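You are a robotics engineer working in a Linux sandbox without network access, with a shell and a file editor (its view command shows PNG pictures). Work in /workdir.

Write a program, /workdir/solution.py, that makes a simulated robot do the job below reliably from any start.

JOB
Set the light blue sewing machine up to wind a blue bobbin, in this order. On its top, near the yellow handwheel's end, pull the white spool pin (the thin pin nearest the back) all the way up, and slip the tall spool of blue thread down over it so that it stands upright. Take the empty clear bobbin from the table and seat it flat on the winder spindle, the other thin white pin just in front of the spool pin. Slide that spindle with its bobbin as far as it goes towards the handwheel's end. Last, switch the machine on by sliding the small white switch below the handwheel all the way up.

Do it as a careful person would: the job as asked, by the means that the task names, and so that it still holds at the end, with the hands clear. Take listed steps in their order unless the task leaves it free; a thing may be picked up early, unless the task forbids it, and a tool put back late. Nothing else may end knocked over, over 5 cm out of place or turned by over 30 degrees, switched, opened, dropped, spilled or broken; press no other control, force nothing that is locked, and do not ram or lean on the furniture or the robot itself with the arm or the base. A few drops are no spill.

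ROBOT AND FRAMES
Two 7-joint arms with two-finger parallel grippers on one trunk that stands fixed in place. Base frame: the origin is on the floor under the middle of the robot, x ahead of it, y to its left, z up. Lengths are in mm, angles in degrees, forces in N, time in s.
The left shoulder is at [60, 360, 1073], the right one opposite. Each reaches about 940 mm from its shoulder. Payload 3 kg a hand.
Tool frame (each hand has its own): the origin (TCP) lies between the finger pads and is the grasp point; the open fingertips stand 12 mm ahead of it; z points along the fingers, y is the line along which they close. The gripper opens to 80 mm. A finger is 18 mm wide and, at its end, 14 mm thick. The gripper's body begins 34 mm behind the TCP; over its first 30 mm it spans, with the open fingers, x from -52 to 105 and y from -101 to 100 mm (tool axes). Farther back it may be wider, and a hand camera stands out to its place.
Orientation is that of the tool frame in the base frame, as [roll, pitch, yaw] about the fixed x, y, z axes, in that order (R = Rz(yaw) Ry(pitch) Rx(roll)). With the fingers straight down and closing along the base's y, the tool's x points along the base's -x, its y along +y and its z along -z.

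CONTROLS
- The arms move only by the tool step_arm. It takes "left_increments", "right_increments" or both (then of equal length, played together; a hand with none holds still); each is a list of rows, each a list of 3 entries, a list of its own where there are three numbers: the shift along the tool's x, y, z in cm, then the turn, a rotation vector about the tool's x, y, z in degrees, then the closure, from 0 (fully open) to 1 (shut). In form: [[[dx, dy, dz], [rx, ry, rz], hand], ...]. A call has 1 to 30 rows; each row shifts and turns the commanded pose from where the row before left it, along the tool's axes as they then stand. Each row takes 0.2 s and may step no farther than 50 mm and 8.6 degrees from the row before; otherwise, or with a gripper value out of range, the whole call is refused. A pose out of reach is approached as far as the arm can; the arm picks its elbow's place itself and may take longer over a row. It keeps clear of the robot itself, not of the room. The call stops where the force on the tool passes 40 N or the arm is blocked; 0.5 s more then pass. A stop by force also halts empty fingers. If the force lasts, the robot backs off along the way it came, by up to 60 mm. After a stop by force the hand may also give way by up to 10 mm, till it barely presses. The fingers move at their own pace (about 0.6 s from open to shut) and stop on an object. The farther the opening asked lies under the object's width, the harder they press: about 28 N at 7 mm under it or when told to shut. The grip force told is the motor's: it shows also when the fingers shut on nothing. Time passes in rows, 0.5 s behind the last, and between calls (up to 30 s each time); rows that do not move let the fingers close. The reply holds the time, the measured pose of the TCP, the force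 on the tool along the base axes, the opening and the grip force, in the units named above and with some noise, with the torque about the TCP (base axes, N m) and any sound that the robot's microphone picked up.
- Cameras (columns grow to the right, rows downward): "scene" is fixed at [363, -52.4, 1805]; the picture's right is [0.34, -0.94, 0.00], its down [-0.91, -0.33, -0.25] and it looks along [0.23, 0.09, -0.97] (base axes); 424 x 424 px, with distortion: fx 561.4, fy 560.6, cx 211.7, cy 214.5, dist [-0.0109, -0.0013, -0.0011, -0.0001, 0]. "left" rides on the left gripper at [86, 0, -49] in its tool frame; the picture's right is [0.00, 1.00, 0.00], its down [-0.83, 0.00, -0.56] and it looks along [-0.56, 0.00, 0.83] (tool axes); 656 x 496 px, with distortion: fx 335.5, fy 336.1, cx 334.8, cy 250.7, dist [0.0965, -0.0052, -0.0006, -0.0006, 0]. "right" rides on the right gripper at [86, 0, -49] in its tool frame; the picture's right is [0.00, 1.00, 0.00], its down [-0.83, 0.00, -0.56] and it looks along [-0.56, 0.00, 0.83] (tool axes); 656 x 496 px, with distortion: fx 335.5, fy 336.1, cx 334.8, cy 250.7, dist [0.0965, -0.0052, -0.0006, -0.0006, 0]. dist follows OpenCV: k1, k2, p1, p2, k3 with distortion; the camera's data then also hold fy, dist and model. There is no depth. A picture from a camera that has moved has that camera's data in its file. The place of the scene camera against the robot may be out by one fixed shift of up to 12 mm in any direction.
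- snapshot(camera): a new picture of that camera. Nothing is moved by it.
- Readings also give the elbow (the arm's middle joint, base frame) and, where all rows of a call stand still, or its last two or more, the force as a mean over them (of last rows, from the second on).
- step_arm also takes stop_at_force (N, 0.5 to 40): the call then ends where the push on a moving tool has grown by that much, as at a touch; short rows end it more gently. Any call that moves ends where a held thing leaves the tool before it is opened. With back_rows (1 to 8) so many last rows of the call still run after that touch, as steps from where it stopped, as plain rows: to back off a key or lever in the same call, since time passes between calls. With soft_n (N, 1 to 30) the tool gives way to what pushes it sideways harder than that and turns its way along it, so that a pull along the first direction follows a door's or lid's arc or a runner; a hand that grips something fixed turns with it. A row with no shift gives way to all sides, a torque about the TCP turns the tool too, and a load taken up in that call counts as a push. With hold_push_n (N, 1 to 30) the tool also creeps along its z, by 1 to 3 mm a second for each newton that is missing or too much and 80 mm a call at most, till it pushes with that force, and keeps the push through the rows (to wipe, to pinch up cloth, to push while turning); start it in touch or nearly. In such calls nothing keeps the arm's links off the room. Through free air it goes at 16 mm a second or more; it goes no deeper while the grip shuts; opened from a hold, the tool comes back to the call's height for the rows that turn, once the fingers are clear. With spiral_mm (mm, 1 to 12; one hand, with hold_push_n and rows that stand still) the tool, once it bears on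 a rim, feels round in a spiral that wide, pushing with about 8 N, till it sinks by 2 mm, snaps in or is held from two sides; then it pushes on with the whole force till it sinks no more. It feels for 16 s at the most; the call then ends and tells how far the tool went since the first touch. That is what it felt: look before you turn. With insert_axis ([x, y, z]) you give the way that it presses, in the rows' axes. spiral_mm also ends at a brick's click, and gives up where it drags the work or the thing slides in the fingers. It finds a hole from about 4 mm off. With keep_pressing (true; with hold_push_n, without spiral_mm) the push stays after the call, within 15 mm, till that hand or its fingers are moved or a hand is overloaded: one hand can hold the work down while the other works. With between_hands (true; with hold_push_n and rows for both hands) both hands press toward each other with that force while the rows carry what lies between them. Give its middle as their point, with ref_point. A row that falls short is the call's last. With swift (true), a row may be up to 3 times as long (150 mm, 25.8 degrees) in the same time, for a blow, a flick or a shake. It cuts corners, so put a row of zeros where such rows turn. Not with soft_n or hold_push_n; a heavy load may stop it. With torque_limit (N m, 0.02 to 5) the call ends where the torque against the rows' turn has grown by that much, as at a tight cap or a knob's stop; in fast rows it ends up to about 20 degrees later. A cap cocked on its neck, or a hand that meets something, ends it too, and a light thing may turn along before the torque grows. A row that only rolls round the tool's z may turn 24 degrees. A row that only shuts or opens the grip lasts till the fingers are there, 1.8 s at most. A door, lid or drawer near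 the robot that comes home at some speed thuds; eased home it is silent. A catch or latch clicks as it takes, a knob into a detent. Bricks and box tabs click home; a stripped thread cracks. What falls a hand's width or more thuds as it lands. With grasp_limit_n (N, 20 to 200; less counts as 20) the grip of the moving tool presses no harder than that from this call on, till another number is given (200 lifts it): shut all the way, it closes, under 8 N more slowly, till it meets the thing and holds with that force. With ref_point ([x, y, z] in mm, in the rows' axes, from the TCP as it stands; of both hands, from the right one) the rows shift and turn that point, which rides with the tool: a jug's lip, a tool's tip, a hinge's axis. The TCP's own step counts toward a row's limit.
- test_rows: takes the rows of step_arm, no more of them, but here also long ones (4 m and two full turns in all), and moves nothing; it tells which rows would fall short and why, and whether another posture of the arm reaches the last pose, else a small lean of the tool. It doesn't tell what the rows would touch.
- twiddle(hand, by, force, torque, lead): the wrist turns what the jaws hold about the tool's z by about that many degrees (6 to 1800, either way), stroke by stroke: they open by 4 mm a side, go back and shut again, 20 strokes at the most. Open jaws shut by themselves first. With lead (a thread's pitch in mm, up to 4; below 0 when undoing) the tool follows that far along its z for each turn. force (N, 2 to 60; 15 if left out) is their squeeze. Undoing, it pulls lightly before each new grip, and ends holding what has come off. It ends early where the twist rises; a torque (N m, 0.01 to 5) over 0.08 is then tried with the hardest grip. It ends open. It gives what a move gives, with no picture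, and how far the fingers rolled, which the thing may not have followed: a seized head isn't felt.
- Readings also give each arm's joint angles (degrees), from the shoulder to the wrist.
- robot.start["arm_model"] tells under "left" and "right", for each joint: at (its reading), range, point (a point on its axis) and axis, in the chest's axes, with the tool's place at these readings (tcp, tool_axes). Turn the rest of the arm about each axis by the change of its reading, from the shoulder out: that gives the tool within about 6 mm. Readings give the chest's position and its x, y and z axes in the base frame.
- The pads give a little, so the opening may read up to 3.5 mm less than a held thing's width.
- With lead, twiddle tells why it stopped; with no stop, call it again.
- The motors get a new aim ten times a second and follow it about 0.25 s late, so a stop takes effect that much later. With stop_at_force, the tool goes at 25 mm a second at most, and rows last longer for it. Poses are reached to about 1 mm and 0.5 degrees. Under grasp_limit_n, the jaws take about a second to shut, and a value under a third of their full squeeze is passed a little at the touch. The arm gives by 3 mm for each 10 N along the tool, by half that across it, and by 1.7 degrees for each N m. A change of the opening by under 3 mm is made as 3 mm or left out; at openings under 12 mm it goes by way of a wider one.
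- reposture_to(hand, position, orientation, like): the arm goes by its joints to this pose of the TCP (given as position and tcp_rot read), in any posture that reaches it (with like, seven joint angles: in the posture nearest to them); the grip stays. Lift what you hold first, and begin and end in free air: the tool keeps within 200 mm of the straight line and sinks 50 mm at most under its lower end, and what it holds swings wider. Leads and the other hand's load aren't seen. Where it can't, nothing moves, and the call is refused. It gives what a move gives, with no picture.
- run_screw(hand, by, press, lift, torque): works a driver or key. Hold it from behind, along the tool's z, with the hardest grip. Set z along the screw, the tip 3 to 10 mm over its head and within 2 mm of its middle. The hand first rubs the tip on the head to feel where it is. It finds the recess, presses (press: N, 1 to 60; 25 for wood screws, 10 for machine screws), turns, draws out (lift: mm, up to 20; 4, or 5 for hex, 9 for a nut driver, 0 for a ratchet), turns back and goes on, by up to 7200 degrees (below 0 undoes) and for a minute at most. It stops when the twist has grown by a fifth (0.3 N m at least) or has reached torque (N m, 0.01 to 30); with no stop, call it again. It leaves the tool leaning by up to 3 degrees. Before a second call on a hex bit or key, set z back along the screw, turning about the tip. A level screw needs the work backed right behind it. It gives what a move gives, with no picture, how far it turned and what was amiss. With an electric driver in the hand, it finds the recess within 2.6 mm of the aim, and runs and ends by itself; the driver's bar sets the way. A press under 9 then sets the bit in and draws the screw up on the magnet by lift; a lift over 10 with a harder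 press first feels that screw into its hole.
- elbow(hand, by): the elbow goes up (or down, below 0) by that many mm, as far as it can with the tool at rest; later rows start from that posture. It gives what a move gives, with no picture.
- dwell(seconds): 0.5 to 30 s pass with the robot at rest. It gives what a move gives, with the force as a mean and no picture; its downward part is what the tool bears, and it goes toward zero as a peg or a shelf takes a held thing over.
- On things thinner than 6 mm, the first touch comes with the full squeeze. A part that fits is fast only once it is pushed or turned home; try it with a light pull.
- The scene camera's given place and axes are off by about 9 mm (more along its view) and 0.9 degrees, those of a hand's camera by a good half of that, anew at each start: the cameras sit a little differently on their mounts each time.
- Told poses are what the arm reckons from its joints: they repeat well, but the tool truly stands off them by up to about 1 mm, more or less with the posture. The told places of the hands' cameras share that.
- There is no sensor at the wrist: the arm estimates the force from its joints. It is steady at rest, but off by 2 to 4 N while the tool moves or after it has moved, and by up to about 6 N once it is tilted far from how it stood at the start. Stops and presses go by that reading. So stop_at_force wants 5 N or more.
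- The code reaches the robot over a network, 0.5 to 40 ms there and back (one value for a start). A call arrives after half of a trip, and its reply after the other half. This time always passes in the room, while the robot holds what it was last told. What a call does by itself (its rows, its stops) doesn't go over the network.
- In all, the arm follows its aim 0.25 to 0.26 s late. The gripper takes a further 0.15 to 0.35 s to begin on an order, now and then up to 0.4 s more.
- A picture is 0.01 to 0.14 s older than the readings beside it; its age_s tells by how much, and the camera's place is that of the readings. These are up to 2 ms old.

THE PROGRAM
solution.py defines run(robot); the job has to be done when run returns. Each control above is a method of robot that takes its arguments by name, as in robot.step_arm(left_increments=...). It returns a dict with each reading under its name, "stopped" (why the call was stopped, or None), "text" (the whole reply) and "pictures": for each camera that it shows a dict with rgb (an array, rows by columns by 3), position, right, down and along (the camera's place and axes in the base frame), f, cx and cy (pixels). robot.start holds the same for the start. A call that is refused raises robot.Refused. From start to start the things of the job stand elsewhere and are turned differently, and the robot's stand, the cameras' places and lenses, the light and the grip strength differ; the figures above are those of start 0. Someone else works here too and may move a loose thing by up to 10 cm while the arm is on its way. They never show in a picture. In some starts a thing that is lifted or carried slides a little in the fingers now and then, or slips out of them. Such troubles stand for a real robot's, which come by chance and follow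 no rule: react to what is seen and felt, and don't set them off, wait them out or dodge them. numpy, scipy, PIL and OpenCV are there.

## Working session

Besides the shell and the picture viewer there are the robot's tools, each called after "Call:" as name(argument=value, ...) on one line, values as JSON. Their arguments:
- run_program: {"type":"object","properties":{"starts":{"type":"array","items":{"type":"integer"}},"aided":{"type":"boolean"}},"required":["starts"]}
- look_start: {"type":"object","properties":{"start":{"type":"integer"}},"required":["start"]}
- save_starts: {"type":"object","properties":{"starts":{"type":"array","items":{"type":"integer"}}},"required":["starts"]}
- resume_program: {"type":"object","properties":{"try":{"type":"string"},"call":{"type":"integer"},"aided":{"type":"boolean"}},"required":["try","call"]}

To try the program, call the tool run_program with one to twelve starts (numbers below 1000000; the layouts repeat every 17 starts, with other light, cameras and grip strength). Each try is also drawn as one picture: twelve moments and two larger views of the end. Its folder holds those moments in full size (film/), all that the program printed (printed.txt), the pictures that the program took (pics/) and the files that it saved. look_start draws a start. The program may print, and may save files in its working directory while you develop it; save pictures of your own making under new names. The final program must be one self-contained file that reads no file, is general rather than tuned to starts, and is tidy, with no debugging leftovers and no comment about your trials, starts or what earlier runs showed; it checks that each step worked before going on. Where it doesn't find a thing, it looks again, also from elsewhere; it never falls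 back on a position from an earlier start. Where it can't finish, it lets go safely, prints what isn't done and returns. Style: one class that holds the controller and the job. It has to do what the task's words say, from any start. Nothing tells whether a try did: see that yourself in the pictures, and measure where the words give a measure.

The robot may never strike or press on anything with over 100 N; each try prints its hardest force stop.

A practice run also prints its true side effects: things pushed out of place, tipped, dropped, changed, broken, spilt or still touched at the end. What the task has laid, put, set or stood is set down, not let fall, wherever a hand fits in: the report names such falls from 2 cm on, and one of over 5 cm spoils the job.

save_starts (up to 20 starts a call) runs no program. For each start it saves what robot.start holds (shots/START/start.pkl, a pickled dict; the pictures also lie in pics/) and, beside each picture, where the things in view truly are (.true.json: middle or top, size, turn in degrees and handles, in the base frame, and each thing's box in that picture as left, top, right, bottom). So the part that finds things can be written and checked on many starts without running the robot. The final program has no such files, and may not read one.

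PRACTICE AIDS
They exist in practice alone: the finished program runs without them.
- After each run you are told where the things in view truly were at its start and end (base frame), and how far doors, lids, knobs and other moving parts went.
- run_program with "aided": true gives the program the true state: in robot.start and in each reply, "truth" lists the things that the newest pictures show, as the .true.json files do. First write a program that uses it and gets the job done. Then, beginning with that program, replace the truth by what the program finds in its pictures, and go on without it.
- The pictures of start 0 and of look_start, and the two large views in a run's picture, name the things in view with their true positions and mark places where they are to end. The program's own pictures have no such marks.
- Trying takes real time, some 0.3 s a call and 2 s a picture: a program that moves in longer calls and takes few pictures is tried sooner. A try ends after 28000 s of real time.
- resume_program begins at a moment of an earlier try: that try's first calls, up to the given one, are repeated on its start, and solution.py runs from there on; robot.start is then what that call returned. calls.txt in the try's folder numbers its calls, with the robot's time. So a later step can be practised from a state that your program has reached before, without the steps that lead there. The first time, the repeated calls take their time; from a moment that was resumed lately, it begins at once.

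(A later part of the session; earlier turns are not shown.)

Call:
run_program(starts=[49,50,51,52,53,54,55,56,57,58,59,60])

```text
start 49: the program ran to its end; ended at 217 s after 154 calls; force stops 0; side effects: none; picture: runs/029_start49/film.png
truly, at the start (base frame, mm): spool pin middle [650.0, -167.0, 978.0], slid to -0.0 (shut 0.0, open 32.0); thread spool middle [655.0, 115.0, 772.0], turned 156.0 degrees; spool pin seat top [650.0, -167.0, 986.0], turned -180.0 degrees; empty bobbin middle [735.0, 130.0, 756.0], turned 90.0 degrees; winder spindle seat top [630.0, -144.0, 990.0], turned -180.0 degrees; power switch middle [587.0, -109.0, 853.0], slid to -0.0 (shut 0.0, open 10.0); winder spindle middle [630.0, -144.0, 995.0], turned to -0.0 degrees (shut 0.0, open 360.0); handwheel middle [580.0, -137.0, 940.0], turned to -0.0 degrees (shut 0.0, open 360.0); stitch dial middle [726.0, -80.0, 947.0], turned to 40.0 degrees (shut 0.0, open 280.0); tension dial middle [783.0, -96.0, 954.0], turned to 80.0 degrees (shut 0.0, open 160.0); reverse lever middle [645.0, -87.0, 851.0], slid to -0.0 (shut 0.0, open 12.0); thread spool middle [575.0, 140.0, 772.0], turned 180.0 degrees
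truly, at the end (base frame, mm): thread spool middle [650.0, -167.0, 1008.0], turned 168.0 degrees; spool pin seat top [650.0, -167.0, 986.0], turned -180.0 degrees; empty bobbin middle [623.0, -144.0, 996.0], turned 143.0 degrees; winder spindle seat top [624.0, -144.0, 990.0], turned -180.0 degrees; power switch middle [587.0, -109.0, 863.0], slid to 10.0 (shut 0.0, open 10.0); winder spindle middle [624.0, -144.0, 995.0], turned to -9.0 degrees (shut 0.0, open 360.0); handwheel middle [580.0, -137.0, 940.0], turned to 0.0 degrees (shut 0.0, open 360.0); dotted cotton patch middle [698.0, 286.0, 751.0], its own corners [[761.0, 374.0, 751.0], [633.0, 368.0, 751.0], [638.0, 201.0, 751.0], [765.0, 208.0, 752.0]], 100% lying open
truly, parts that move: spool pin slides from 0 (shut) to 32 (open) mm: -0 at the start, -0 to 32 on the way, 32 at the end; power switch slides from 0 (shut) to 10 (open) mm: -0 at the start, -0 to 10 on the way, 10 at the end; winder spindle turns from 0 (shut) to 360 (open) degrees: -0 at the start, -10.3 to -0 on the way, -9 at the end; handwheel turns from 0 (shut) to 360 (open) degrees: -0 at the start, -0 to -0 on the way, 0 at the end; stitch dial turns from 0 (shut) to 280 (open) degrees: 40 at the start, 40 to 40 on the way, 40 at the end; tension dial turns from 0 (shut) to 160 (open) degrees: 80 at the start, 80 to 80 on the way, 80 at the end; reverse lever slides from 0 (shut) to 12 (open) mm: -0 at the start, -0 to -0 on the way, -0 at the end; presser foot lever turns from 0 (shut) to 55 (open) degrees: -0 at the start, -0 to -0 on the way, -0 at the end
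The machine is set up to wind the bobbin.

start 50: the program ran to its end; ended at 216 s after 154 calls; force stops 0; side effects: none; picture: runs/029_start50/film.png
truly, at the start (base frame, mm): spool pin middle [650.0, -117.0, 978.0], slid to -0.0 (shut 0.0, open 32.0); thread spool middle [635.0, 150.0, 772.0], turned 180.0 degrees; spool pin seat top [650.0, -117.0, 986.0], turned 180.0 degrees; empty bobbin middle [740.0, 214.0, 756.0], turned 42.0 degrees; winder spindle seat top [630.0, -94.0, 990.0], turned 180.0 degrees; power switch middle [587.0, -59.0, 853.0], slid to -0.0 (shut 0.0, open 10.0); winder spindle middle [630.0, -94.0, 995.0], turned to -0.0 degrees (shut 0.0, open 360.0); handwheel middle [580.0, -87.0, 940.0], turned to -0.0 degrees (shut 0.0, open 360.0); stitch dial middle [726.0, -31.0, 947.0], turned to 40.0 degrees (shut 0.0, open 280.0); tension dial middle [783.0, -46.0, 954.0], turned to 80.0 degrees (shut 0.0, open 160.0); sewing machine middle [727.0, -87.0, 875.0], turned 180.0 degrees; presser foot lever middle [799.0, -159.0, 885.0], turned to -0.0 degrees (shut 0.0, open 55.0); reverse lever middle [644.0, -37.0, 851.0], slid to -0.0 (shut 0.0, open 12.0); power plug middle [580.0, -107.0, 802.0], turned -90.0 degrees; pedal plug middle [582.0, -65.0, 809.0], turned -90.0 degrees; presser foot middle [800.0, -112.0, 843.0], slid to -0.0 (shut 0.0, open 8.0)
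truly, at the end (base frame, mm): thread spool middle [650.0, -116.0, 1008.0], turned 168.0 degrees; spool pin seat top [650.0, -117.0, 986.0], turned -179.0 degrees; empty bobbin middle [624.0, -94.0, 996.0], turned 80.0 degrees; winder spindle seat top [623.0, -94.0, 990.0], turned -179.0 degrees; power switch middle [586.0, -60.0, 863.0], slid to 10.0 (shut 0.0, open 10.0); winder spindle middle [623.0, -94.0, 995.0], turned to -6.5 degrees (shut 0.0, open 360.0); handwheel middle [579.0, -88.0, 940.0], turned to 0.0 degrees (shut 0.0, open 360.0); stitch dial middle [725.0, -29.0, 947.0], turned to 40.0 degrees (shut 0.0, open 280.0); dotted cotton patch middle [698.0, 336.0, 751.0], its own corners [[761.0, 424.0, 751.0], [633.0, 418.0, 751.0], [638.0, 251.0, 751.0], [765.0, 257.0, 752.0]], 100% lying open; thread spool middle [575.0, 190.0, 772.0], turned 180.0 degrees
truly, parts that move: spool pin slides from 0 (shut) to 32 (open) mm: -0 at the start, -0 to 32 on the way, 32 at the end; power switch slides from 0 (shut) to 10 (open) mm: -0 at the start, -0 to 10 on the way, 10 at the end; winder spindle turns from 0 (shut) to 360 (open) degrees: -0 at the start, -7.4 to -0 on the way, -6.5 at the end; handwheel turns from 0 (shut) to 360 (open) degrees: -0 at the start, -0 to -0 on the way, 0 at the end; stitch dial turns from 0 (shut) to 280 (open) degrees: 40 at the start, 40 to 40 on the way, 40 at the end; tension dial turns from 0 (shut) to 160 (open) degrees: 80 at the start, 80 to 80 on the way, 80 at the end; presser foot lever turns from 0 (shut) to 55 (open) degrees: -0 at the start, -0 to -0 on the way, -0 at the end; reverse lever slides from 0 (shut) to 12 (open) mm: -0 at the start, -0 to -0 on the way, -0 at the end
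The machine is set up to wind the bobbin.

start 51: the program ran to its end; ended at 213 s after 152 calls; force stops 0; side effects: none; picture: runs/029_start51/film.png
truly, at the start (base frame, mm): spool pin middle [650.0, -117.0, 978.0], slid to -0.0 (shut 0.0, open 32.0); thread spool middle [645.0, 151.0, 772.0], turned 108.0 degrees; spool pin seat top [650.0, -117.0, 986.0], turned 180.0 degrees; empty bobbin middle [745.0, 207.0, 756.0], turned 53.0 degrees; winder spindle seat top [630.0, -94.0, 990.0], turned 180.0 degrees; power switch middle [587.0, -59.0, 853.0], slid to -0.0 (shut 0.0, open 10.0); winder spindle middle [630.0, -94.0, 995.0], turned to -0.0 degrees (shut 0.0, open 360.0); handwheel middle [580.0, -87.0, 940.0], turned to -0.0 degrees (shut 0.0, open 360.0); stitch dial middle [726.0, -31.0, 947.0], turned to 40.0 degrees (shut 0.0, open 280.0); sewing machine middle [727.0, -87.0, 875.0], turned 180.0 degrees; tension dial middle [783.0, -46.0, 954.0], turned to 80.0 degrees (shut 0.0, open 160.0); power plug middle [580.0, -107.0, 802.0], turned -90.0 degrees; reverse lever middle [644.0, -37.0, 851.0], slid to -0.0 (shut 0.0, open 12.0); thread spool middle [575.0, 190.0, 772.0], turned 180.0 degrees; pedal plug middle [582.0, -65.0, 809.0], turned -90.0 degrees; presser foot lever middle [799.0, -159.0, 885.0], turned to -0.0 degrees (shut 0.0, open 55.0)
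truly, at the end (base frame, mm): spool pin middle [650.0, -117.0, 1010.0], slid to 32.0 (shut 0.0, open 32.0); thread spool middle [650.0, -117.0, 1008.0], turned 92.0 degrees; spool pin seat top [650.0, -117.0, 986.0], turned 180.0 degrees; empty bobbin middle [624.0, -94.0, 996.0], turned 95.0 degrees; winder spindle seat top [624.0, -94.0, 990.0], turned 180.0 degrees; power switch middle [587.0, -59.0, 863.0], slid to 10.0 (shut 0.0, open 10.0); winder spindle middle [624.0, -94.0, 995.0], turned to 1.2 degrees (shut 0.0, open 360.0); handwheel middle [580.0, -87.0, 940.0], turned to 0.0 degrees (shut 0.0, open 360.0); stitch dial middle [726.0, -31.0, 947.0], turned to 40.0 degrees (shut 0.0, open 280.0); dotted cotton patch middle [698.0, 336.0, 751.0], its own corners [[761.0, 424.0, 751.0], [633.0, 418.0, 751.0], [638.0, 251.0, 751.0], [765.0, 257.0, 752.0]], 100% lying open; thread spool middle [575.0, 190.0, 772.0], turned 180.0 degrees
truly, parts that move: spool pin slides from 0 (shut) to 32 (open) mm: -0 at the start, -0 to 32 on the way, 32 at the end; power switch slides from 0 (shut) to 10 (open) mm: -0 at the start, -0 to 10 on the way, 10 at the end; winder spindle turns from 0 (shut) to 360 (open) degrees: -0 at the start, -0 to 2.4 on the way, 1.2 at the end; handwheel turns from 0 (shut) to 360 (open) degrees: -0 at the start, -0 to -0 on the way, 0 at the end; stitch dial turns from 0 (shut) to 280 (open) degrees: 40 at the start, 40 to 40 on the way, 40 at the end; tension dial turns from 0 (shut) to 160 (open) degrees: 80 at the start, 80 to 80 on the way, 80 at the end; reverse lever slides from 0 (shut) to 12 (open) mm: -0 at the start, -0 to -0 on the way, -0 at the end; presser foot lever turns from 0 (shut) to 55 (open) degrees: -0 at the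 start, -0 to -0 on the way, -0 at the end
The machine is set up to wind the bobbin.

start 52: the program ran to its end; ended at 399 s after 245 calls; force stops 0; side effects: none; picture: runs/029_start52/film.png
truly, at the start (base frame, mm): spool pin middle [650.0, -217.0, 978.0], slid to -0.0 (shut 0.0, open 32.0); thread spool middle [638.0, 41.0, 772.0], turned -25.0 degrees; spool pin seat top [650.0, -217.0, 986.0], turned -180.0 degrees; empty bobbin middle [746.0, 101.0, 756.0], turned 38.0 degrees; winder spindle seat top [630.0, -194.0, 990.0], turned -180.0 degrees; power switch middle [587.0, -159.0, 853.0], slid to -0.0 (shut 0.0, open 10.0); winder spindle middle [630.0, -194.0, 995.0], turned to -0.0 degrees (shut 0.0, open 360.0); handwheel middle [580.0, -187.0, 940.0], turned to -0.0 degrees (shut 0.0, open 360.0); stitch dial middle [726.0, -130.0, 947.0], turned to 40.0 degrees (shut 0.0, open 280.0); sewing machine middle [727.0, -187.0, 875.0], turned -180.0 degrees; tension dial middle [783.0, -146.0, 954.0], turned to 80.0 degrees (shut 0.0, open 160.0); power plug middle [580.0, -207.0, 802.0], turned -90.0 degrees; reverse lever middle [645.0, -137.0, 851.0], slid to -0.0 (shut 0.0, open 12.0); pedal plug middle [582.0, -165.0, 809.0], turned -90.0 degrees
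truly, at the end (base frame, mm): spool pin middle [650.0, -217.0, 1010.0], slid to 32.0 (shut 0.0, open 32.0); thread spool middle [650.0, -216.0, 1008.0], turned -56.0 degrees; spool pin seat top [650.0, -217.0, 986.0], turned -180.0 degrees; empty bobbin middle [623.0, -194.0, 996.0], turned -137.0 degrees; winder spindle seat top [624.0, -194.0, 990.0], turned -180.0 degrees; power switch middle [587.0, -159.0, 863.0], slid to 10.0 (shut 0.0, open 10.0); winder spindle middle [624.0, -194.0, 995.0], turned to -16.3 degrees (shut 0.0, open 360.0); handwheel middle [580.0, -187.0, 940.0], turned to -0.0 degrees (shut 0.0, open 360.0); dotted cotton patch middle [698.0, 236.0, 751.0], its own corners [[761.0, 324.0, 751.0], [633.0, 318.0, 751.0], [638.0, 151.0, 751.0], [765.0, 158.0, 752.0]], 100% lying open; stitch dial middle [726.0, -130.0, 947.0], turned to 40.0 degrees (shut 0.0, open 280.0); power plug middle [580.0, -207.0, 802.0], turned -90.0 degrees; sewing machine middle [727.0, -187.0, 875.0], turned -180.0 degrees
truly, parts that move: spool pin slides from 0 (shut) to 32 (open) mm: -0 at the start, -0 to 32 on the way, 32 at the end; power switch slides from 0 (shut) to 10 (open) mm: -0 at the start, -0 to 10 on the way, 10 at the end; winder spindle turns from 0 (shut) to 360 (open) degrees: -0 at the start, -16.5 to -0 on the way, -16.3 at the end; handwheel turns from 0 (shut) to 360 (open) degrees: -0 at the start, -0 to -0 on the way, -0 at the end; stitch dial turns from 0 (shut) to 280 (open) degrees: 40 at the start, 40 to 40 on the way, 40 at the end; tension dial turns from 0 (shut) to 160 (open) degrees: 80 at the start, 80 to 80 on the way, 80 at the end; reverse lever slides from 0 (shut) to 12 (open) mm: -0 at the start, -0 to -0 on the way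, -0 at the end; lint roller drum turns from 0 (shut) to 360 (open) degrees: 0 at the start, 0 to 0 on the way, 0 at the end
Setback: the empty bobbin slipped out
The machine is set up to wind the bobbin.

start 53: the program ran to its end; ended at 211 s after 155 calls; force stops 0; side effects: none; picture: runs/029_start53/film.png
truly, at the start (base frame, mm): spool pin middle [650.0, -217.0, 978.0], slid to -0.0 (shut 0.0, open 32.0); thread spool middle [635.0, 50.0, 772.0], turned -180.0 degrees; spool pin seat top [650.0, -217.0, 986.0], turned -180.0 degrees; empty bobbin middle [747.0, 117.0, 756.0], turned -45.0 degrees; winder spindle seat top [630.0, -194.0, 990.0], turned -180.0 degrees; power switch middle [587.0, -159.0, 853.0], slid to -0.0 (shut 0.0, open 10.0); winder spindle middle [630.0, -194.0, 995.0], turned to -0.0 degrees (shut 0.0, open 360.0); handwheel middle [580.0, -187.0, 940.0], turned to -0.0 degrees (shut 0.0, open 360.0); stitch dial middle [726.0, -130.0, 947.0], turned to 40.0 degrees (shut 0.0, open 280.0); thread spool middle [575.0, 90.0, 772.0], turned 180.0 degrees; sewing machine middle [727.0, -187.0, 875.0], turned -180.0 degrees; power plug middle [580.0, -207.0, 802.0], turned -90.0 degrees; pedal plug middle [582.0, -165.0, 809.0], turned -90.0 degrees; pedal tread middle [509.0, -33.0, 772.0], turned to -0.0 degrees (shut 0.0, open 7.0); reverse lever middle [645.0, -137.0, 851.0], slid to -0.0 (shut 0.0, open 12.0); denim patch middle [527.0, 247.0, 751.0], its own corners [[599.0, 318.0, 751.0], [482.0, 333.0, 753.0], [458.0, 177.0, 751.0], [575.0, 163.0, 751.0]], 100% lying open
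truly, at the end (base frame, mm): spool pin middle [650.0, -217.0, 1010.0], slid to 32.0 (shut 0.0, open 32.0); thread spool middle [650.0, -216.0, 1008.0], turned 150.0 degrees; spool pin seat top [650.0, -217.0, 986.0], turned -180.0 degrees; empty bobbin middle [623.0, -194.0, 996.0], turned -7.0 degrees; winder spindle seat top [624.0, -194.0, 990.0], turned -180.0 degrees; power switch middle [587.0, -159.0, 863.0], slid to 10.0 (shut 0.0, open 10.0); winder spindle middle [624.0, -194.0, 995.0], turned to -4.3 degrees (shut 0.0, open 360.0); handwheel middle [580.0, -187.0, 940.0], turned to -0.0 degrees (shut 0.0, open 360.0); dotted cotton patch middle [698.0, 236.0, 751.0], its own corners [[761.0, 324.0, 751.0], [633.0, 318.0, 751.0], [638.0, 151.0, 751.0], [765.0, 158.0, 752.0]], 100% lying open; button middle [700.0, 410.0, 752.0], turned -20.0 degrees; stitch dial middle [726.0, -130.0, 947.0], turned to 40.0 degrees (shut 0.0, open 280.0); power plug middle [580.0, -207.0, 802.0], turned -90.0 degrees; sewing machine middle [727.0, -186.0, 875.0], turned -180.0 degrees; button middle [580.0, 410.0, 752.0], turned 180.0 degrees
truly, parts that move: spool pin slides from 0 (shut) to 32 (open) mm: -0 at the start, -0 to 32 on the way, 32 at the end; power switch slides from 0 (shut) to 10 (open) mm: -0 at the start, -0 to 10 on the way, 10 at the end; winder spindle turns from 0 (shut) to 360 (open) degrees: -0 at the start, -4.4 to -0 on the way, -4.3 at the end; handwheel turns from 0 (shut) to 360 (open) degrees: -0 at the start, -0 to -0 on the way, -0 at the end; stitch dial turns from 0 (shut) to 280 (open) degrees: 40 at the start, 40 to 40 on the way, 40 at the end; pedal tread turns from 0 (shut) to 7 (open) degrees: -0 at the start, -0 to -0 on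 the way, -0 at the end; reverse lever slides from 0 (shut) to 12 (open) mm: -0 at the start, -0 to -0 on the way, -0 at the end; tension dial turns from 0 (shut) to 160 (open) degrees: 80 at the start, 80 to 80 on the way, 80 at the end
The machine is set up to wind the bobbin.

start 54: the program ran to its end; ended at 221 s after 160 calls; force stops 0; side effects: none; picture: runs/029_start54/film.png
truly, at the start (base frame, mm): spool pin middle [650.0, -167.0, 978.0], slid to -0.0 (shut 0.0, open 32.0); thread spool middle [618.0, 111.0, 772.0], turned -97.0 degrees; spool pin seat top [650.0, -167.0, 986.0], turned 180.0 degrees; empty bobbin middle [768.0, 159.0, 756.0], turned -176.0 degrees; winder spindle seat top [630.0, -144.0, 990.0], turned 180.0 degrees; power switch middle [587.0, -109.0, 853.0], slid to -0.0 (shut 0.0, open 10.0); winder spindle middle [630.0, -144.0, 995.0], turned to -0.0 degrees (shut 0.0, open 360.0); handwheel middle [580.0, -137.0, 940.0], turned to -0.0 degrees (shut 0.0, open 360.0); stitch dial middle [726.0, -81.0, 947.0], turned to 40.0 degrees (shut 0.0, open 280.0); tension dial middle [783.0, -96.0, 954.0], turned to 80.0 degrees (shut 0.0, open 160.0); reverse lever middle [644.0, -87.0, 851.0], slid to -0.0 (shut 0.0, open 12.0); sewing machine middle [727.0, -137.0, 875.0], turned 180.0 degrees; thread spool middle [575.0, 140.0, 772.0], turned 180.0 degrees; pedal tread middle [509.0, 17.0, 772.0], turned to -0.0 degrees (shut 0.0, open 7.0); pedal plug middle [582.0, -115.0, 809.0], turned -90.0 degrees; thread spool middle [700.0, 75.0, 772.0], turned 180.0 degrees
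truly, at the end (base frame, mm): thread spool middle [650.0, -167.0, 1008.0], turned -115.0 degrees; spool pin seat top [650.0, -167.0, 986.0], turned -179.0 degrees; empty bobbin middle [624.0, -144.0, 996.0], turned -135.0 degrees; winder spindle seat top [623.0, -144.0, 990.0], turned -179.0 degrees; power switch middle [586.0, -110.0, 863.0], slid to 10.0 (shut 0.0, open 10.0); winder spindle middle [623.0, -144.0, 995.0], turned to -9.1 degrees (shut 0.0, open 360.0); handwheel middle [579.0, -138.0, 940.0], turned to -0.0 degrees (shut 0.0, open 360.0); dotted cotton patch middle [698.0, 286.0, 751.0], its own corners [[761.0, 374.0, 751.0], [633.0, 368.0, 751.0], [638.0, 201.0, 751.0], [765.0, 207.0, 752.0]], 100% lying open
truly, parts that move: spool pin slides from 0 (shut) to 32 (open) mm: -0 at the start, -0 to 32 on the way, 32 at the end; power switch slides from 0 (shut) to 10 (open) mm: -0 at the start, -0 to 10 on the way, 10 at the end; winder spindle turns from 0 (shut) to 360 (open) degrees: -0 at the start, -9.5 to 0.1 on the way, -9.1 at the end; handwheel turns from 0 (shut) to 360 (open) degrees: -0 at the start, -0 to -0 on the way, -0 at the end; stitch dial turns from 0 (shut) to 280 (open) degrees: 40 at the start, 40 to 40 on the way, 40 at the end; tension dial turns from 0 (shut) to 160 (open) degrees: 80 at the start, 80 to 80 on the way, 80 at the end; reverse lever slides from 0 (shut) to 12 (open) mm: -0 at the start, -0 to -0 on the way, -0 at the end; pedal tread turns from 0 (shut) to 7 (open) degrees: -0 at the start, -0 to -0 on the way, -0 at the end
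The machine is set up to wind the bobbin.

start 55: the program ran to its end; ended at 270 s after 186 calls; force stops 0; side effects: none; picture: runs/029_start55/film.png
truly, at the start (base frame, mm): spool pin middle [650.0, -167.0, 978.0], slid to -0.0 (shut 0.0, open 32.0); thread spool middle [635.0, 100.0, 772.0], turned 180.0 degrees; spool pin seat top [650.0, -167.0, 986.0], turned 180.0 degrees; empty bobbin middle [754.0, 131.0, 756.0], turned -53.0 degrees; winder spindle seat top [630.0, -144.0, 990.0], turned 180.0 degrees; power switch middle [587.0, -109.0, 853.0], slid to -0.0 (shut 0.0, open 10.0); winder spindle middle [630.0, -144.0, 995.0], turned to -0.0 degrees (shut 0.0, open 360.0); handwheel middle [580.0, -137.0, 940.0], turned to -0.0 degrees (shut 0.0, open 360.0); stitch dial middle [726.0, -81.0, 947.0], turned to 40.0 degrees (shut 0.0, open 280.0); sewing machine middle [727.0, -137.0, 875.0], turned 180.0 degrees; tension dial middle [783.0, -96.0, 954.0], turned to 80.0 degrees (shut 0.0, open 160.0); reverse lever middle [644.0, -87.0, 851.0], slid to -0.0 (shut 0.0, open 12.0); power plug middle [580.0, -157.0, 802.0], turned -90.0 degrees; pedal plug middle [582.0, -115.0, 809.0], turned -90.0 degrees; presser foot lever middle [799.0, -209.0, 885.0], turned to -0.0 degrees (shut 0.0, open 55.0); thread spool middle [575.0, 140.0, 772.0], turned 180.0 degrees
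truly, at the end (base frame, mm): thread spool middle [651.0, -168.0, 1008.0], turned 168.0 degrees; spool pin seat top [650.0, -167.0, 986.0], turned -180.0 degrees; empty bobbin middle [623.0, -144.0, 996.0], turned 27.0 degrees; winder spindle seat top [624.0, -144.0, 990.0], turned -180.0 degrees; power switch middle [587.0, -109.0, 863.0], slid to 10.0 (shut 0.0, open 10.0); winder spindle middle [624.0, -144.0, 995.0], turned to -2.5 degrees (shut 0.0, open 360.0); handwheel middle [580.0, -137.0, 940.0], turned to -0.0 degrees (shut 0.0, open 360.0); dotted cotton patch middle [698.0, 286.0, 751.0], its own corners [[761.0, 374.0, 751.0], [633.0, 368.0, 751.0], [638.0, 201.0, 751.0], [765.0, 207.0, 752.0]], 100% lying open
truly, parts that move: spool pin slides from 0 (shut) to 32 (open) mm: -0 at the start, -0 to 32 on the way, 32 at the end; power switch slides from 0 (shut) to 10 (open) mm: -0 at the start, -0 to 10 on the way, 10 at the end; winder spindle turns from 0 (shut) to 360 (open) degrees: -0 at the start, -2.5 to -0 on the way, -2.5 at the end; handwheel turns from 0 (shut) to 360 (open) degrees: -0 at the start, -0 to -0 on the way, -0 at the end; stitch dial turns from 0 (shut) to 280 (open) degrees: 40 at the start, 40 to 40 on the way, 40 at the end; tension dial turns from 0 (shut) to 160 (open) degrees: 80 at the start, 80 to 80 on the way, 80 at the end; reverse lever slides from 0 (shut) to 12 (open) mm: -0 at the start, -0 to -0 on the way, -0 at the end; presser foot lever turns from 0 (shut) to 55 (open) degrees: -0 at the start, -0 to -0 on the way, -0 at the end
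Setback: the empty bobbin slipped out
The machine is set up to wind the bobbin.

start 56: the program ran to its end; ended at 233 s after 163 calls; force stops 0; side effects: none; picture: runs/029_start56/film.png
truly, at the start (base frame, mm): spool pin middle [700.0, -167.0, 978.0], slid to -0.0 (shut 0.0, open 32.0); thread spool middle [671.0, 109.0, 772.0], turned -144.0 degrees; spool pin seat top [700.0, -167.0, 986.0], turned -180.0 degrees; empty bobbin middle [799.0, 128.0, 756.0], turned 141.0 degrees; winder spindle seat top [680.0, -144.0, 990.0], turned -180.0 degrees; power switch middle [637.0, -109.0, 853.0], slid to -0.0 (shut 0.0, open 10.0); winder spindle middle [680.0, -144.0, 995.0], turned to -0.0 degrees (shut 0.0, open 360.0); handwheel middle [630.0, -137.0, 940.0], turned to -0.0 degrees (shut 0.0, open 360.0); stitch dial middle [776.0, -80.0, 947.0], turned to 40.0 degrees (shut 0.0, open 280.0); thread spool middle [625.0, 140.0, 772.0], turned 180.0 degrees; tension dial middle [833.0, -96.0, 954.0], turned to 80.0 degrees (shut 0.0, open 160.0); reverse lever middle [695.0, -87.0, 851.0], slid to -0.0 (shut 0.0, open 12.0); sewing machine middle [777.0, -137.0, 875.0], turned -180.0 degrees; pedal tread middle [559.0, 17.0, 772.0], turned to -0.0 degrees (shut 0.0, open 7.0); power plug middle [630.0, -157.0, 802.0], turned -90.0 degrees; foot pedal middle [556.0, 13.0, 761.0], turned 147.0 degrees
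truly, at the end (base frame, mm): spool pin middle [700.0, -167.0, 1010.0], slid to 32.0 (shut 0.0, open 32.0); thread spool middle [700.0, -167.0, 1008.0], turned -149.0 degrees; spool pin seat top [700.0, -167.0, 986.0], turned -180.0 degrees; empty bobbin middle [674.0, -144.0, 996.0], turned -156.0 degrees; winder spindle seat top [674.0, -144.0, 990.0], turned -180.0 degrees; power switch middle [637.0, -109.0, 863.0], slid to 10.0 (shut 0.0, open 10.0); winder spindle middle [674.0, -144.0, 995.0], turned to 1.5 degrees (shut 0.0, open 360.0); handwheel middle [630.0, -137.0, 940.0], turned to 0.0 degrees (shut 0.0, open 360.0); dotted cotton patch middle [748.0, 286.0, 751.0], its own corners [[811.0, 374.0, 751.0], [683.0, 368.0, 751.0], [688.0, 201.0, 751.0], [815.0, 208.0, 752.0]], 100% lying open; denim patch middle [577.0, 297.0, 751.0], its own corners [[649.0, 368.0, 751.0], [532.0, 383.0, 753.0], [508.0, 227.0, 751.0], [625.0, 213.0, 751.0]], 100% lying open; thread spool middle [625.0, 140.0, 772.0], turned 180.0 degrees
truly, parts that move: spool pin slides from 0 (shut) to 32 (open) mm: -0 at the start, -0 to 32 on the way, 32 at the end; power switch slides from 0 (shut) to 10 (open) mm: -0 at the start, -0 to 10 on the way, 10 at the end; winder spindle turns from 0 (shut) to 360 (open) degrees: -0 at the start, -0.1 to 3.7 on the way, 1.5 at the end; handwheel turns from 0 (shut) to 360 (open) degrees: -0 at the start, -0 to -0 on the way, 0 at the end; stitch dial turns from 0 (shut) to 280 (open) degrees: 40 at the start, 40 to 40 on the way, 40 at the end; tension dial turns from 0 (shut) to 160 (open) degrees: 80 at the start, 80 to 80 on the way, 80 at the end; reverse lever slides from 0 (shut) to 12 (open) mm: -0 at the start, -0 to -0 on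 the way, -0 at the end; pedal tread turns from 0 (shut) to 7 (open) degrees: -0 at the start, -0 to -0 on the way, -0 at the end
The machine is set up to wind the bobbin.

start 57: the program ran to its end; ended at 226 s after 164 calls; force stops 0; side effects: none; picture: runs/029_start57/film.png
truly, at the start (base frame, mm): spool pin middle [650.0, -117.0, 978.0], slid to -0.0 (shut 0.0, open 32.0); thread spool middle [635.0, 150.0, 772.0], turned 180.0 degrees; spool pin seat top [650.0, -117.0, 986.0], turned 180.0 degrees; empty bobbin middle [742.0, 214.0, 756.0], turned 108.0 degrees; winder spindle seat top [630.0, -94.0, 990.0], turned 180.0 degrees; power switch middle [587.0, -59.0, 853.0], slid to -0.0 (shut 0.0, open 10.0); winder spindle middle [630.0, -94.0, 995.0], turned to -0.0 degrees (shut 0.0, open 360.0); stitch dial middle [726.0, -31.0, 947.0], turned to 40.0 degrees (shut 0.0, open 280.0); handwheel middle [580.0, -87.0, 940.0], turned to -0.0 degrees (shut 0.0, open 360.0); tension dial middle [783.0, -46.0, 954.0], turned to 80.0 degrees (shut 0.0, open 160.0); reverse lever middle [644.0, -37.0, 851.0], slid to -0.0 (shut 0.0, open 12.0); sewing machine middle [727.0, -87.0, 875.0], turned 180.0 degrees; thread spool middle [575.0, 190.0, 772.0], turned 180.0 degrees; pedal tread middle [509.0, 67.0, 772.0], turned to -0.0 degrees (shut 0.0, open 7.0); thread spool middle [700.0, 125.0, 772.0], turned 180.0 degrees; pedal plug middle [582.0, -65.0, 809.0], turned -90.0 degrees
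truly, at the end (base frame, mm): spool pin middle [650.0, -117.0, 1010.0], slid to 32.0 (shut 0.0, open 32.0); thread spool middle [649.0, -118.0, 1008.0], turned -123.0 degrees; spool pin seat top [650.0, -117.0, 986.0], turned 180.0 degrees; empty bobbin middle [625.0, -94.0, 996.0], turned 144.0 degrees; winder spindle seat top [624.0, -94.0, 990.0], turned 180.0 degrees; power switch middle [587.0, -59.0, 863.0], slid to 10.0 (shut 0.0, open 10.0); winder spindle middle [624.0, -94.0, 995.0], turned to 0.7 degrees (shut 0.0, open 360.0); handwheel middle [580.0, -87.0, 940.0], turned to 0.0 degrees (shut 0.0, open 360.0); stitch dial middle [726.0, -31.0, 947.0], turned to 40.0 degrees (shut 0.0, open 280.0); dotted cotton patch middle [698.0, 336.0, 751.0], its own corners [[761.0, 424.0, 751.0], [633.0, 418.0, 751.0], [638.0, 251.0, 751.0], [765.0, 257.0, 752.0]], 100% lying open; thread spool middle [575.0, 190.0, 772.0], turned 180.0 degrees
truly, parts that move: spool pin slides from 0 (shut) to 32 (open) mm: -0 at the start, -0 to 32 on the way, 32 at the end; power switch slides from 0 (shut) to 10 (open) mm: -0 at the start, -0 to 10 on the way, 10 at the end; winder spindle turns from 0 (shut) to 360 (open) degrees: -0 at the start, -0.2 to 0.9 on the way, 0.7 at the end; stitch dial turns from 0 (shut) to 280 (open) degrees: 40 at the start, 40 to 40 on the way, 40 at the end; handwheel turns from 0 (shut) to 360 (open) degrees: -0 at the start, -0 to -0 on the way, 0 at the end; tension dial turns from 0 (shut) to 160 (open) degrees: 80 at the start, 80 to 80 on the way, 80 at the end; reverse lever slides from 0 (shut) to 12 (open) mm: -0 at the start, -0 to -0 on the way, -0 at the end; pedal tread turns from 0 (shut) to 7 (open) degrees: -0 at the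 start, -0 to -0 on the way, -0 at the end
The machine is set up to wind the bobbin.

start 58: the program ran to its end; ended at 221 s after 155 calls; force stops 0; side effects: none; picture: runs/029_start58/film.png
truly, at the start (base frame, mm): spool pin middle [650.0, -167.0, 978.0], slid to -0.0 (shut 0.0, open 32.0); thread spool middle [635.0, 100.0, 772.0], turned -180.0 degrees; spool pin seat top [650.0, -167.0, 986.0], turned -180.0 degrees; empty bobbin middle [740.0, 127.0, 756.0], turned -10.0 degrees; winder spindle seat top [630.0, -144.0, 990.0], turned -180.0 degrees; power switch middle [587.0, -109.0, 853.0], slid to -0.0 (shut 0.0, open 10.0); winder spindle middle [630.0, -144.0, 995.0], turned to -0.0 degrees (shut 0.0, open 360.0); handwheel middle [580.0, -137.0, 940.0], turned to -0.0 degrees (shut 0.0, open 360.0); stitch dial middle [726.0, -80.0, 947.0], turned to 40.0 degrees (shut 0.0, open 280.0); tension dial middle [783.0, -96.0, 954.0], turned to 80.0 degrees (shut 0.0, open 160.0); reverse lever middle [645.0, -87.0, 851.0], slid to -0.0 (shut 0.0, open 12.0)
truly, at the end (base frame, mm): thread spool middle [650.0, -167.0, 1008.0], turned 167.0 degrees; spool pin seat top [650.0, -167.0, 986.0], turned 180.0 degrees; empty bobbin middle [624.0, -144.0, 996.0], turned 51.0 degrees; winder spindle seat top [624.0, -144.0, 990.0], turned 180.0 degrees; power switch middle [587.0, -109.0, 863.0], slid to 10.0 (shut 0.0, open 10.0); winder spindle middle [624.0, -144.0, 995.0], turned to -4.2 degrees (shut 0.0, open 360.0); handwheel middle [580.0, -137.0, 940.0], turned to -0.0 degrees (shut 0.0, open 360.0); dotted cotton patch middle [698.0, 286.0, 751.0], its own corners [[761.0, 374.0, 751.0], [633.0, 368.0, 751.0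], [638.0, 201.0, 751.0], [765.0, 208.0, 752.0]], 100% lying open
truly, parts that move: spool pin slides from 0 (shut) to 32 (open) mm: -0 at the start, -0 to 32 on the way, 32 at the end; power switch slides from 0 (shut) to 10 (open) mm: -0 at the start, -0 to 10 on the way, 10 at the end; winder spindle turns from 0 (shut) to 360 (open) degrees: -0 at the start, -4.9 to -0 on the way, -4.2 at the end; handwheel turns from 0 (shut) to 360 (open) degrees: -0 at the start, -0 to -0 on the way, -0 at the end; stitch dial turns from 0 (shut) to 280 (open) degrees: 40 at the start, 40 to 40 on the way, 40 at the end; tension dial turns from 0 (shut) to 160 (open) degrees: 80 at the start, 80 to 80 on the way, 80 at the end; reverse lever slides from 0 (shut) to 12 (open) mm: -0 at the start, -0 to -0 on the way, -0 at the end; presser foot lever turns from 0 (shut) to 55 (open) degrees: -0 at the start, -0 to -0 on the way, -0 at the end
The machine is set up to wind the bobbin.

start 59: the program ran to its end; ended at 211 s after 156 calls; force stops 0; side effects: none; picture: runs/029_start59/film.png
truly, at the start (base frame, mm): spool pin middle [650.0, -117.0, 978.0], slid to -0.0 (shut 0.0, open 32.0); thread spool middle [635.0, 150.0, 772.0], turned 180.0 degrees; spool pin seat top [650.0, -117.0, 986.0], turned 180.0 degrees; empty bobbin middle [765.0, 199.0, 756.0], turned 158.0 degrees; winder spindle seat top [630.0, -94.0, 990.0], turned 180.0 degrees; power switch middle [587.0, -59.0, 853.0], slid to -0.0 (shut 0.0, open 10.0); winder spindle middle [630.0, -94.0, 995.0], turned to -0.0 degrees (shut 0.0, open 360.0); stitch dial middle [726.0, -31.0, 947.0], turned to 40.0 degrees (shut 0.0, open 280.0); handwheel middle [580.0, -87.0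, 940.0], turned to -0.0 degrees (shut 0.0, open 360.0); tension dial middle [783.0, -46.0, 954.0], turned to 80.0 degrees (shut 0.0, open 160.0); reverse lever middle [644.0, -37.0, 851.0], slid to -0.0 (shut 0.0, open 12.0); thread spool middle [575.0, 190.0, 772.0], turned 180.0 degrees; sewing machine middle [727.0, -87.0, 875.0], turned 180.0 degrees; thread spool middle [700.0, 125.0, 772.0], turned 180.0 degrees; pedal tread middle [509.0, 67.0, 772.0], turned to -0.0 degrees (shut 0.0, open 7.0); pedal plug middle [582.0, -65.0, 809.0], turned -90.0 degrees
truly, at the end (base frame, mm): spool pin middle [650.0, -117.0, 1010.0], slid to 32.0 (shut 0.0, open 32.0); thread spool middle [650.0, -118.0, 1008.0], turned 167.0 degrees; spool pin seat top [650.0, -117.0, 986.0], turned 180.0 degrees; empty bobbin middle [623.0, -94.0, 996.0], turned 132.0 degrees; winder spindle seat top [624.0, -94.0, 990.0], turned 180.0 degrees; power switch middle [587.0, -59.0, 863.0], slid to 10.0 (shut 0.0, open 10.0); winder spindle middle [624.0, -94.0, 995.0], turned to -18.7 degrees (shut 0.0, open 360.0); handwheel middle [580.0, -87.0, 940.0], turned to -0.0 degrees (shut 0.0, open 360.0); stitch dial middle [726.0, -31.0, 947.0], turned to 40.0 degrees (shut 0.0, open 280.0); dotted cotton patch middle [698.0, 336.0, 751.0], its own corners [[761.0, 424.0, 751.0], [633.0, 418.0, 751.0], [638.0, 251.0, 751.0], [765.0, 257.0, 752.0]], 100% lying open; thread spool middle [575.0, 190.0, 772.0], turned 180.0 degrees
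truly, parts that move: spool pin slides from 0 (shut) to 32 (open) mm: -0 at the start, -0 to 32 on the way, 32 at the end; power switch slides from 0 (shut) to 10 (open) mm: -0 at the start, -0 to 10 on the way, 10 at the end; winder spindle turns from 0 (shut) to 360 (open) degrees: -0 at the start, -18.7 to -0 on the way, -18.7 at the end; stitch dial turns from 0 (shut) to 280 (open) degrees: 40 at the start, 40 to 40 on the way, 40 at the end; handwheel turns from 0 (shut) to 360 (open) degrees: -0 at the start, -0 to -0 on the way, -0 at the end; tension dial turns from 0 (shut) to 160 (open) degrees: 80 at the start, 80 to 80 on the way, 80 at the end; reverse lever slides from 0 (shut) to 12 (open) mm: -0 at the start, -0 to -0 on the way, -0 at the end; pedal tread turns from 0 (shut) to 7 (open) degrees: -0 at the start, -0 to -0 on the way, -0 at the end
The machine is set up to wind the bobbin.

start 60: the program ran to its end; ended at 273 s after 188 calls; force stops 0; side effects: none; picture: runs/029_start60/film.png
truly, at the start (base frame, mm): spool pin middle [650.0, -167.0, 978.0], slid to -0.0 (shut 0.0, open 32.0); thread spool middle [635.0, 100.0, 772.0], turned -180.0 degrees; spool pin seat top [650.0, -167.0, 986.0], turned -180.0 degrees; empty bobbin middle [767.0, 130.0, 756.0], turned -74.0 degrees; winder spindle seat top [630.0, -144.0, 990.0], turned -180.0 degrees; power switch middle [587.0, -109.0, 853.0], slid to -0.0 (shut 0.0, open 10.0); winder spindle middle [630.0, -144.0, 995.0], turned to -0.0 degrees (shut 0.0, open 360.0); handwheel middle [580.0, -137.0, 940.0], turned to -0.0 degrees (shut 0.0, open 360.0); stitch dial middle [726.0, -80.0, 947.0], turned to 40.0 degrees (shut 0.0, open 280.0); tension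 dial middle [783.0, -96.0, 954.0], turned to 80.0 degrees (shut 0.0, open 160.0); sewing machine middle [727.0, -137.0, 875.0], turned -180.0 degrees; presser foot lever middle [799.0, -209.0, 885.0], turned to -0.0 degrees (shut 0.0, open 55.0)
truly, at the end (base frame, mm): thread spool middle [650.0, -167.0, 1008.0], turned 166.0 degrees; spool pin seat top [650.0, -167.0, 986.0], turned -180.0 degrees; empty bobbin middle [624.0, -144.0, 996.0], turned 0.0 degrees; winder spindle seat top [624.0, -144.0, 990.0], turned -180.0 degrees; power switch middle [587.0, -109.0, 863.0], slid to 10.0 (shut 0.0, open 10.0); winder spindle middle [624.0, -144.0, 995.0], turned to -4.3 degrees (shut 0.0, open 360.0); handwheel middle [580.0, -137.0, 940.0], turned to 0.0 degrees (shut 0.0, open 360.0); dotted cotton patch middle [698.0, 286.0, 751.0], its own corners [[761.0, 374.0, 751.0], [633.0, 368.0, 751.0], [638.0, 201.0, 751.0], [765.0, 208.0, 752.0]], 100% lying open
truly, parts that move: spool pin slides from 0 (shut) to 32 (open) mm: -0 at the start, -0 to 32 on the way, 32 at the end; power switch slides from 0 (shut) to 10 (open) mm: -0 at the start, -0 to 10 on the way, 10 at the end; winder spindle turns from 0 (shut) to 360 (open) degrees: -0 at the start, -4.3 to 1.2 on the way, -4.3 at the end; handwheel turns from 0 (shut) to 360 (open) degrees: -0 at the start, -0 to -0 on the way, 0 at the end; stitch dial turns from 0 (shut) to 280 (open) degrees: 40 at the start, 40 to 40 on the way, 40 at the end; tension dial turns from 0 (shut) to 160 (open) degrees: 80 at the start, 80 to 80 on the way, 80 at the end; presser foot lever turns from 0 (shut) to 55 (open) degrees: -0 at the start, -0 to -0 on the way, -0 at the end; reverse lever slides from 0 (shut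) to 12 (open) mm: -0 at the start, -0 to -0 on the way, -0 at the end
Setback: the empty bobbin slipped out
The machine is set up to wind the bobbin.
```

```bash
cd /workdir && md5sum solution.py dev/final_029.py && wc -l solution.py && ls runs | tail -15 && ls runs/029_start52
```

```text
6537a8a257293667cc35f8db400e1109  solution.py
6537a8a257293667cc35f8db400e1109  dev/final_029.py
1346 solution.py
028_start46
028_start47
028_start48
029_start49
029_start50
029_start51
029_start52
029_start53
029_start54
029_start55
029_start56
029_start57
029_start58
029_start59
029_start60
calls.txt
film
film.png
pics
printed.txt
solution.py
```

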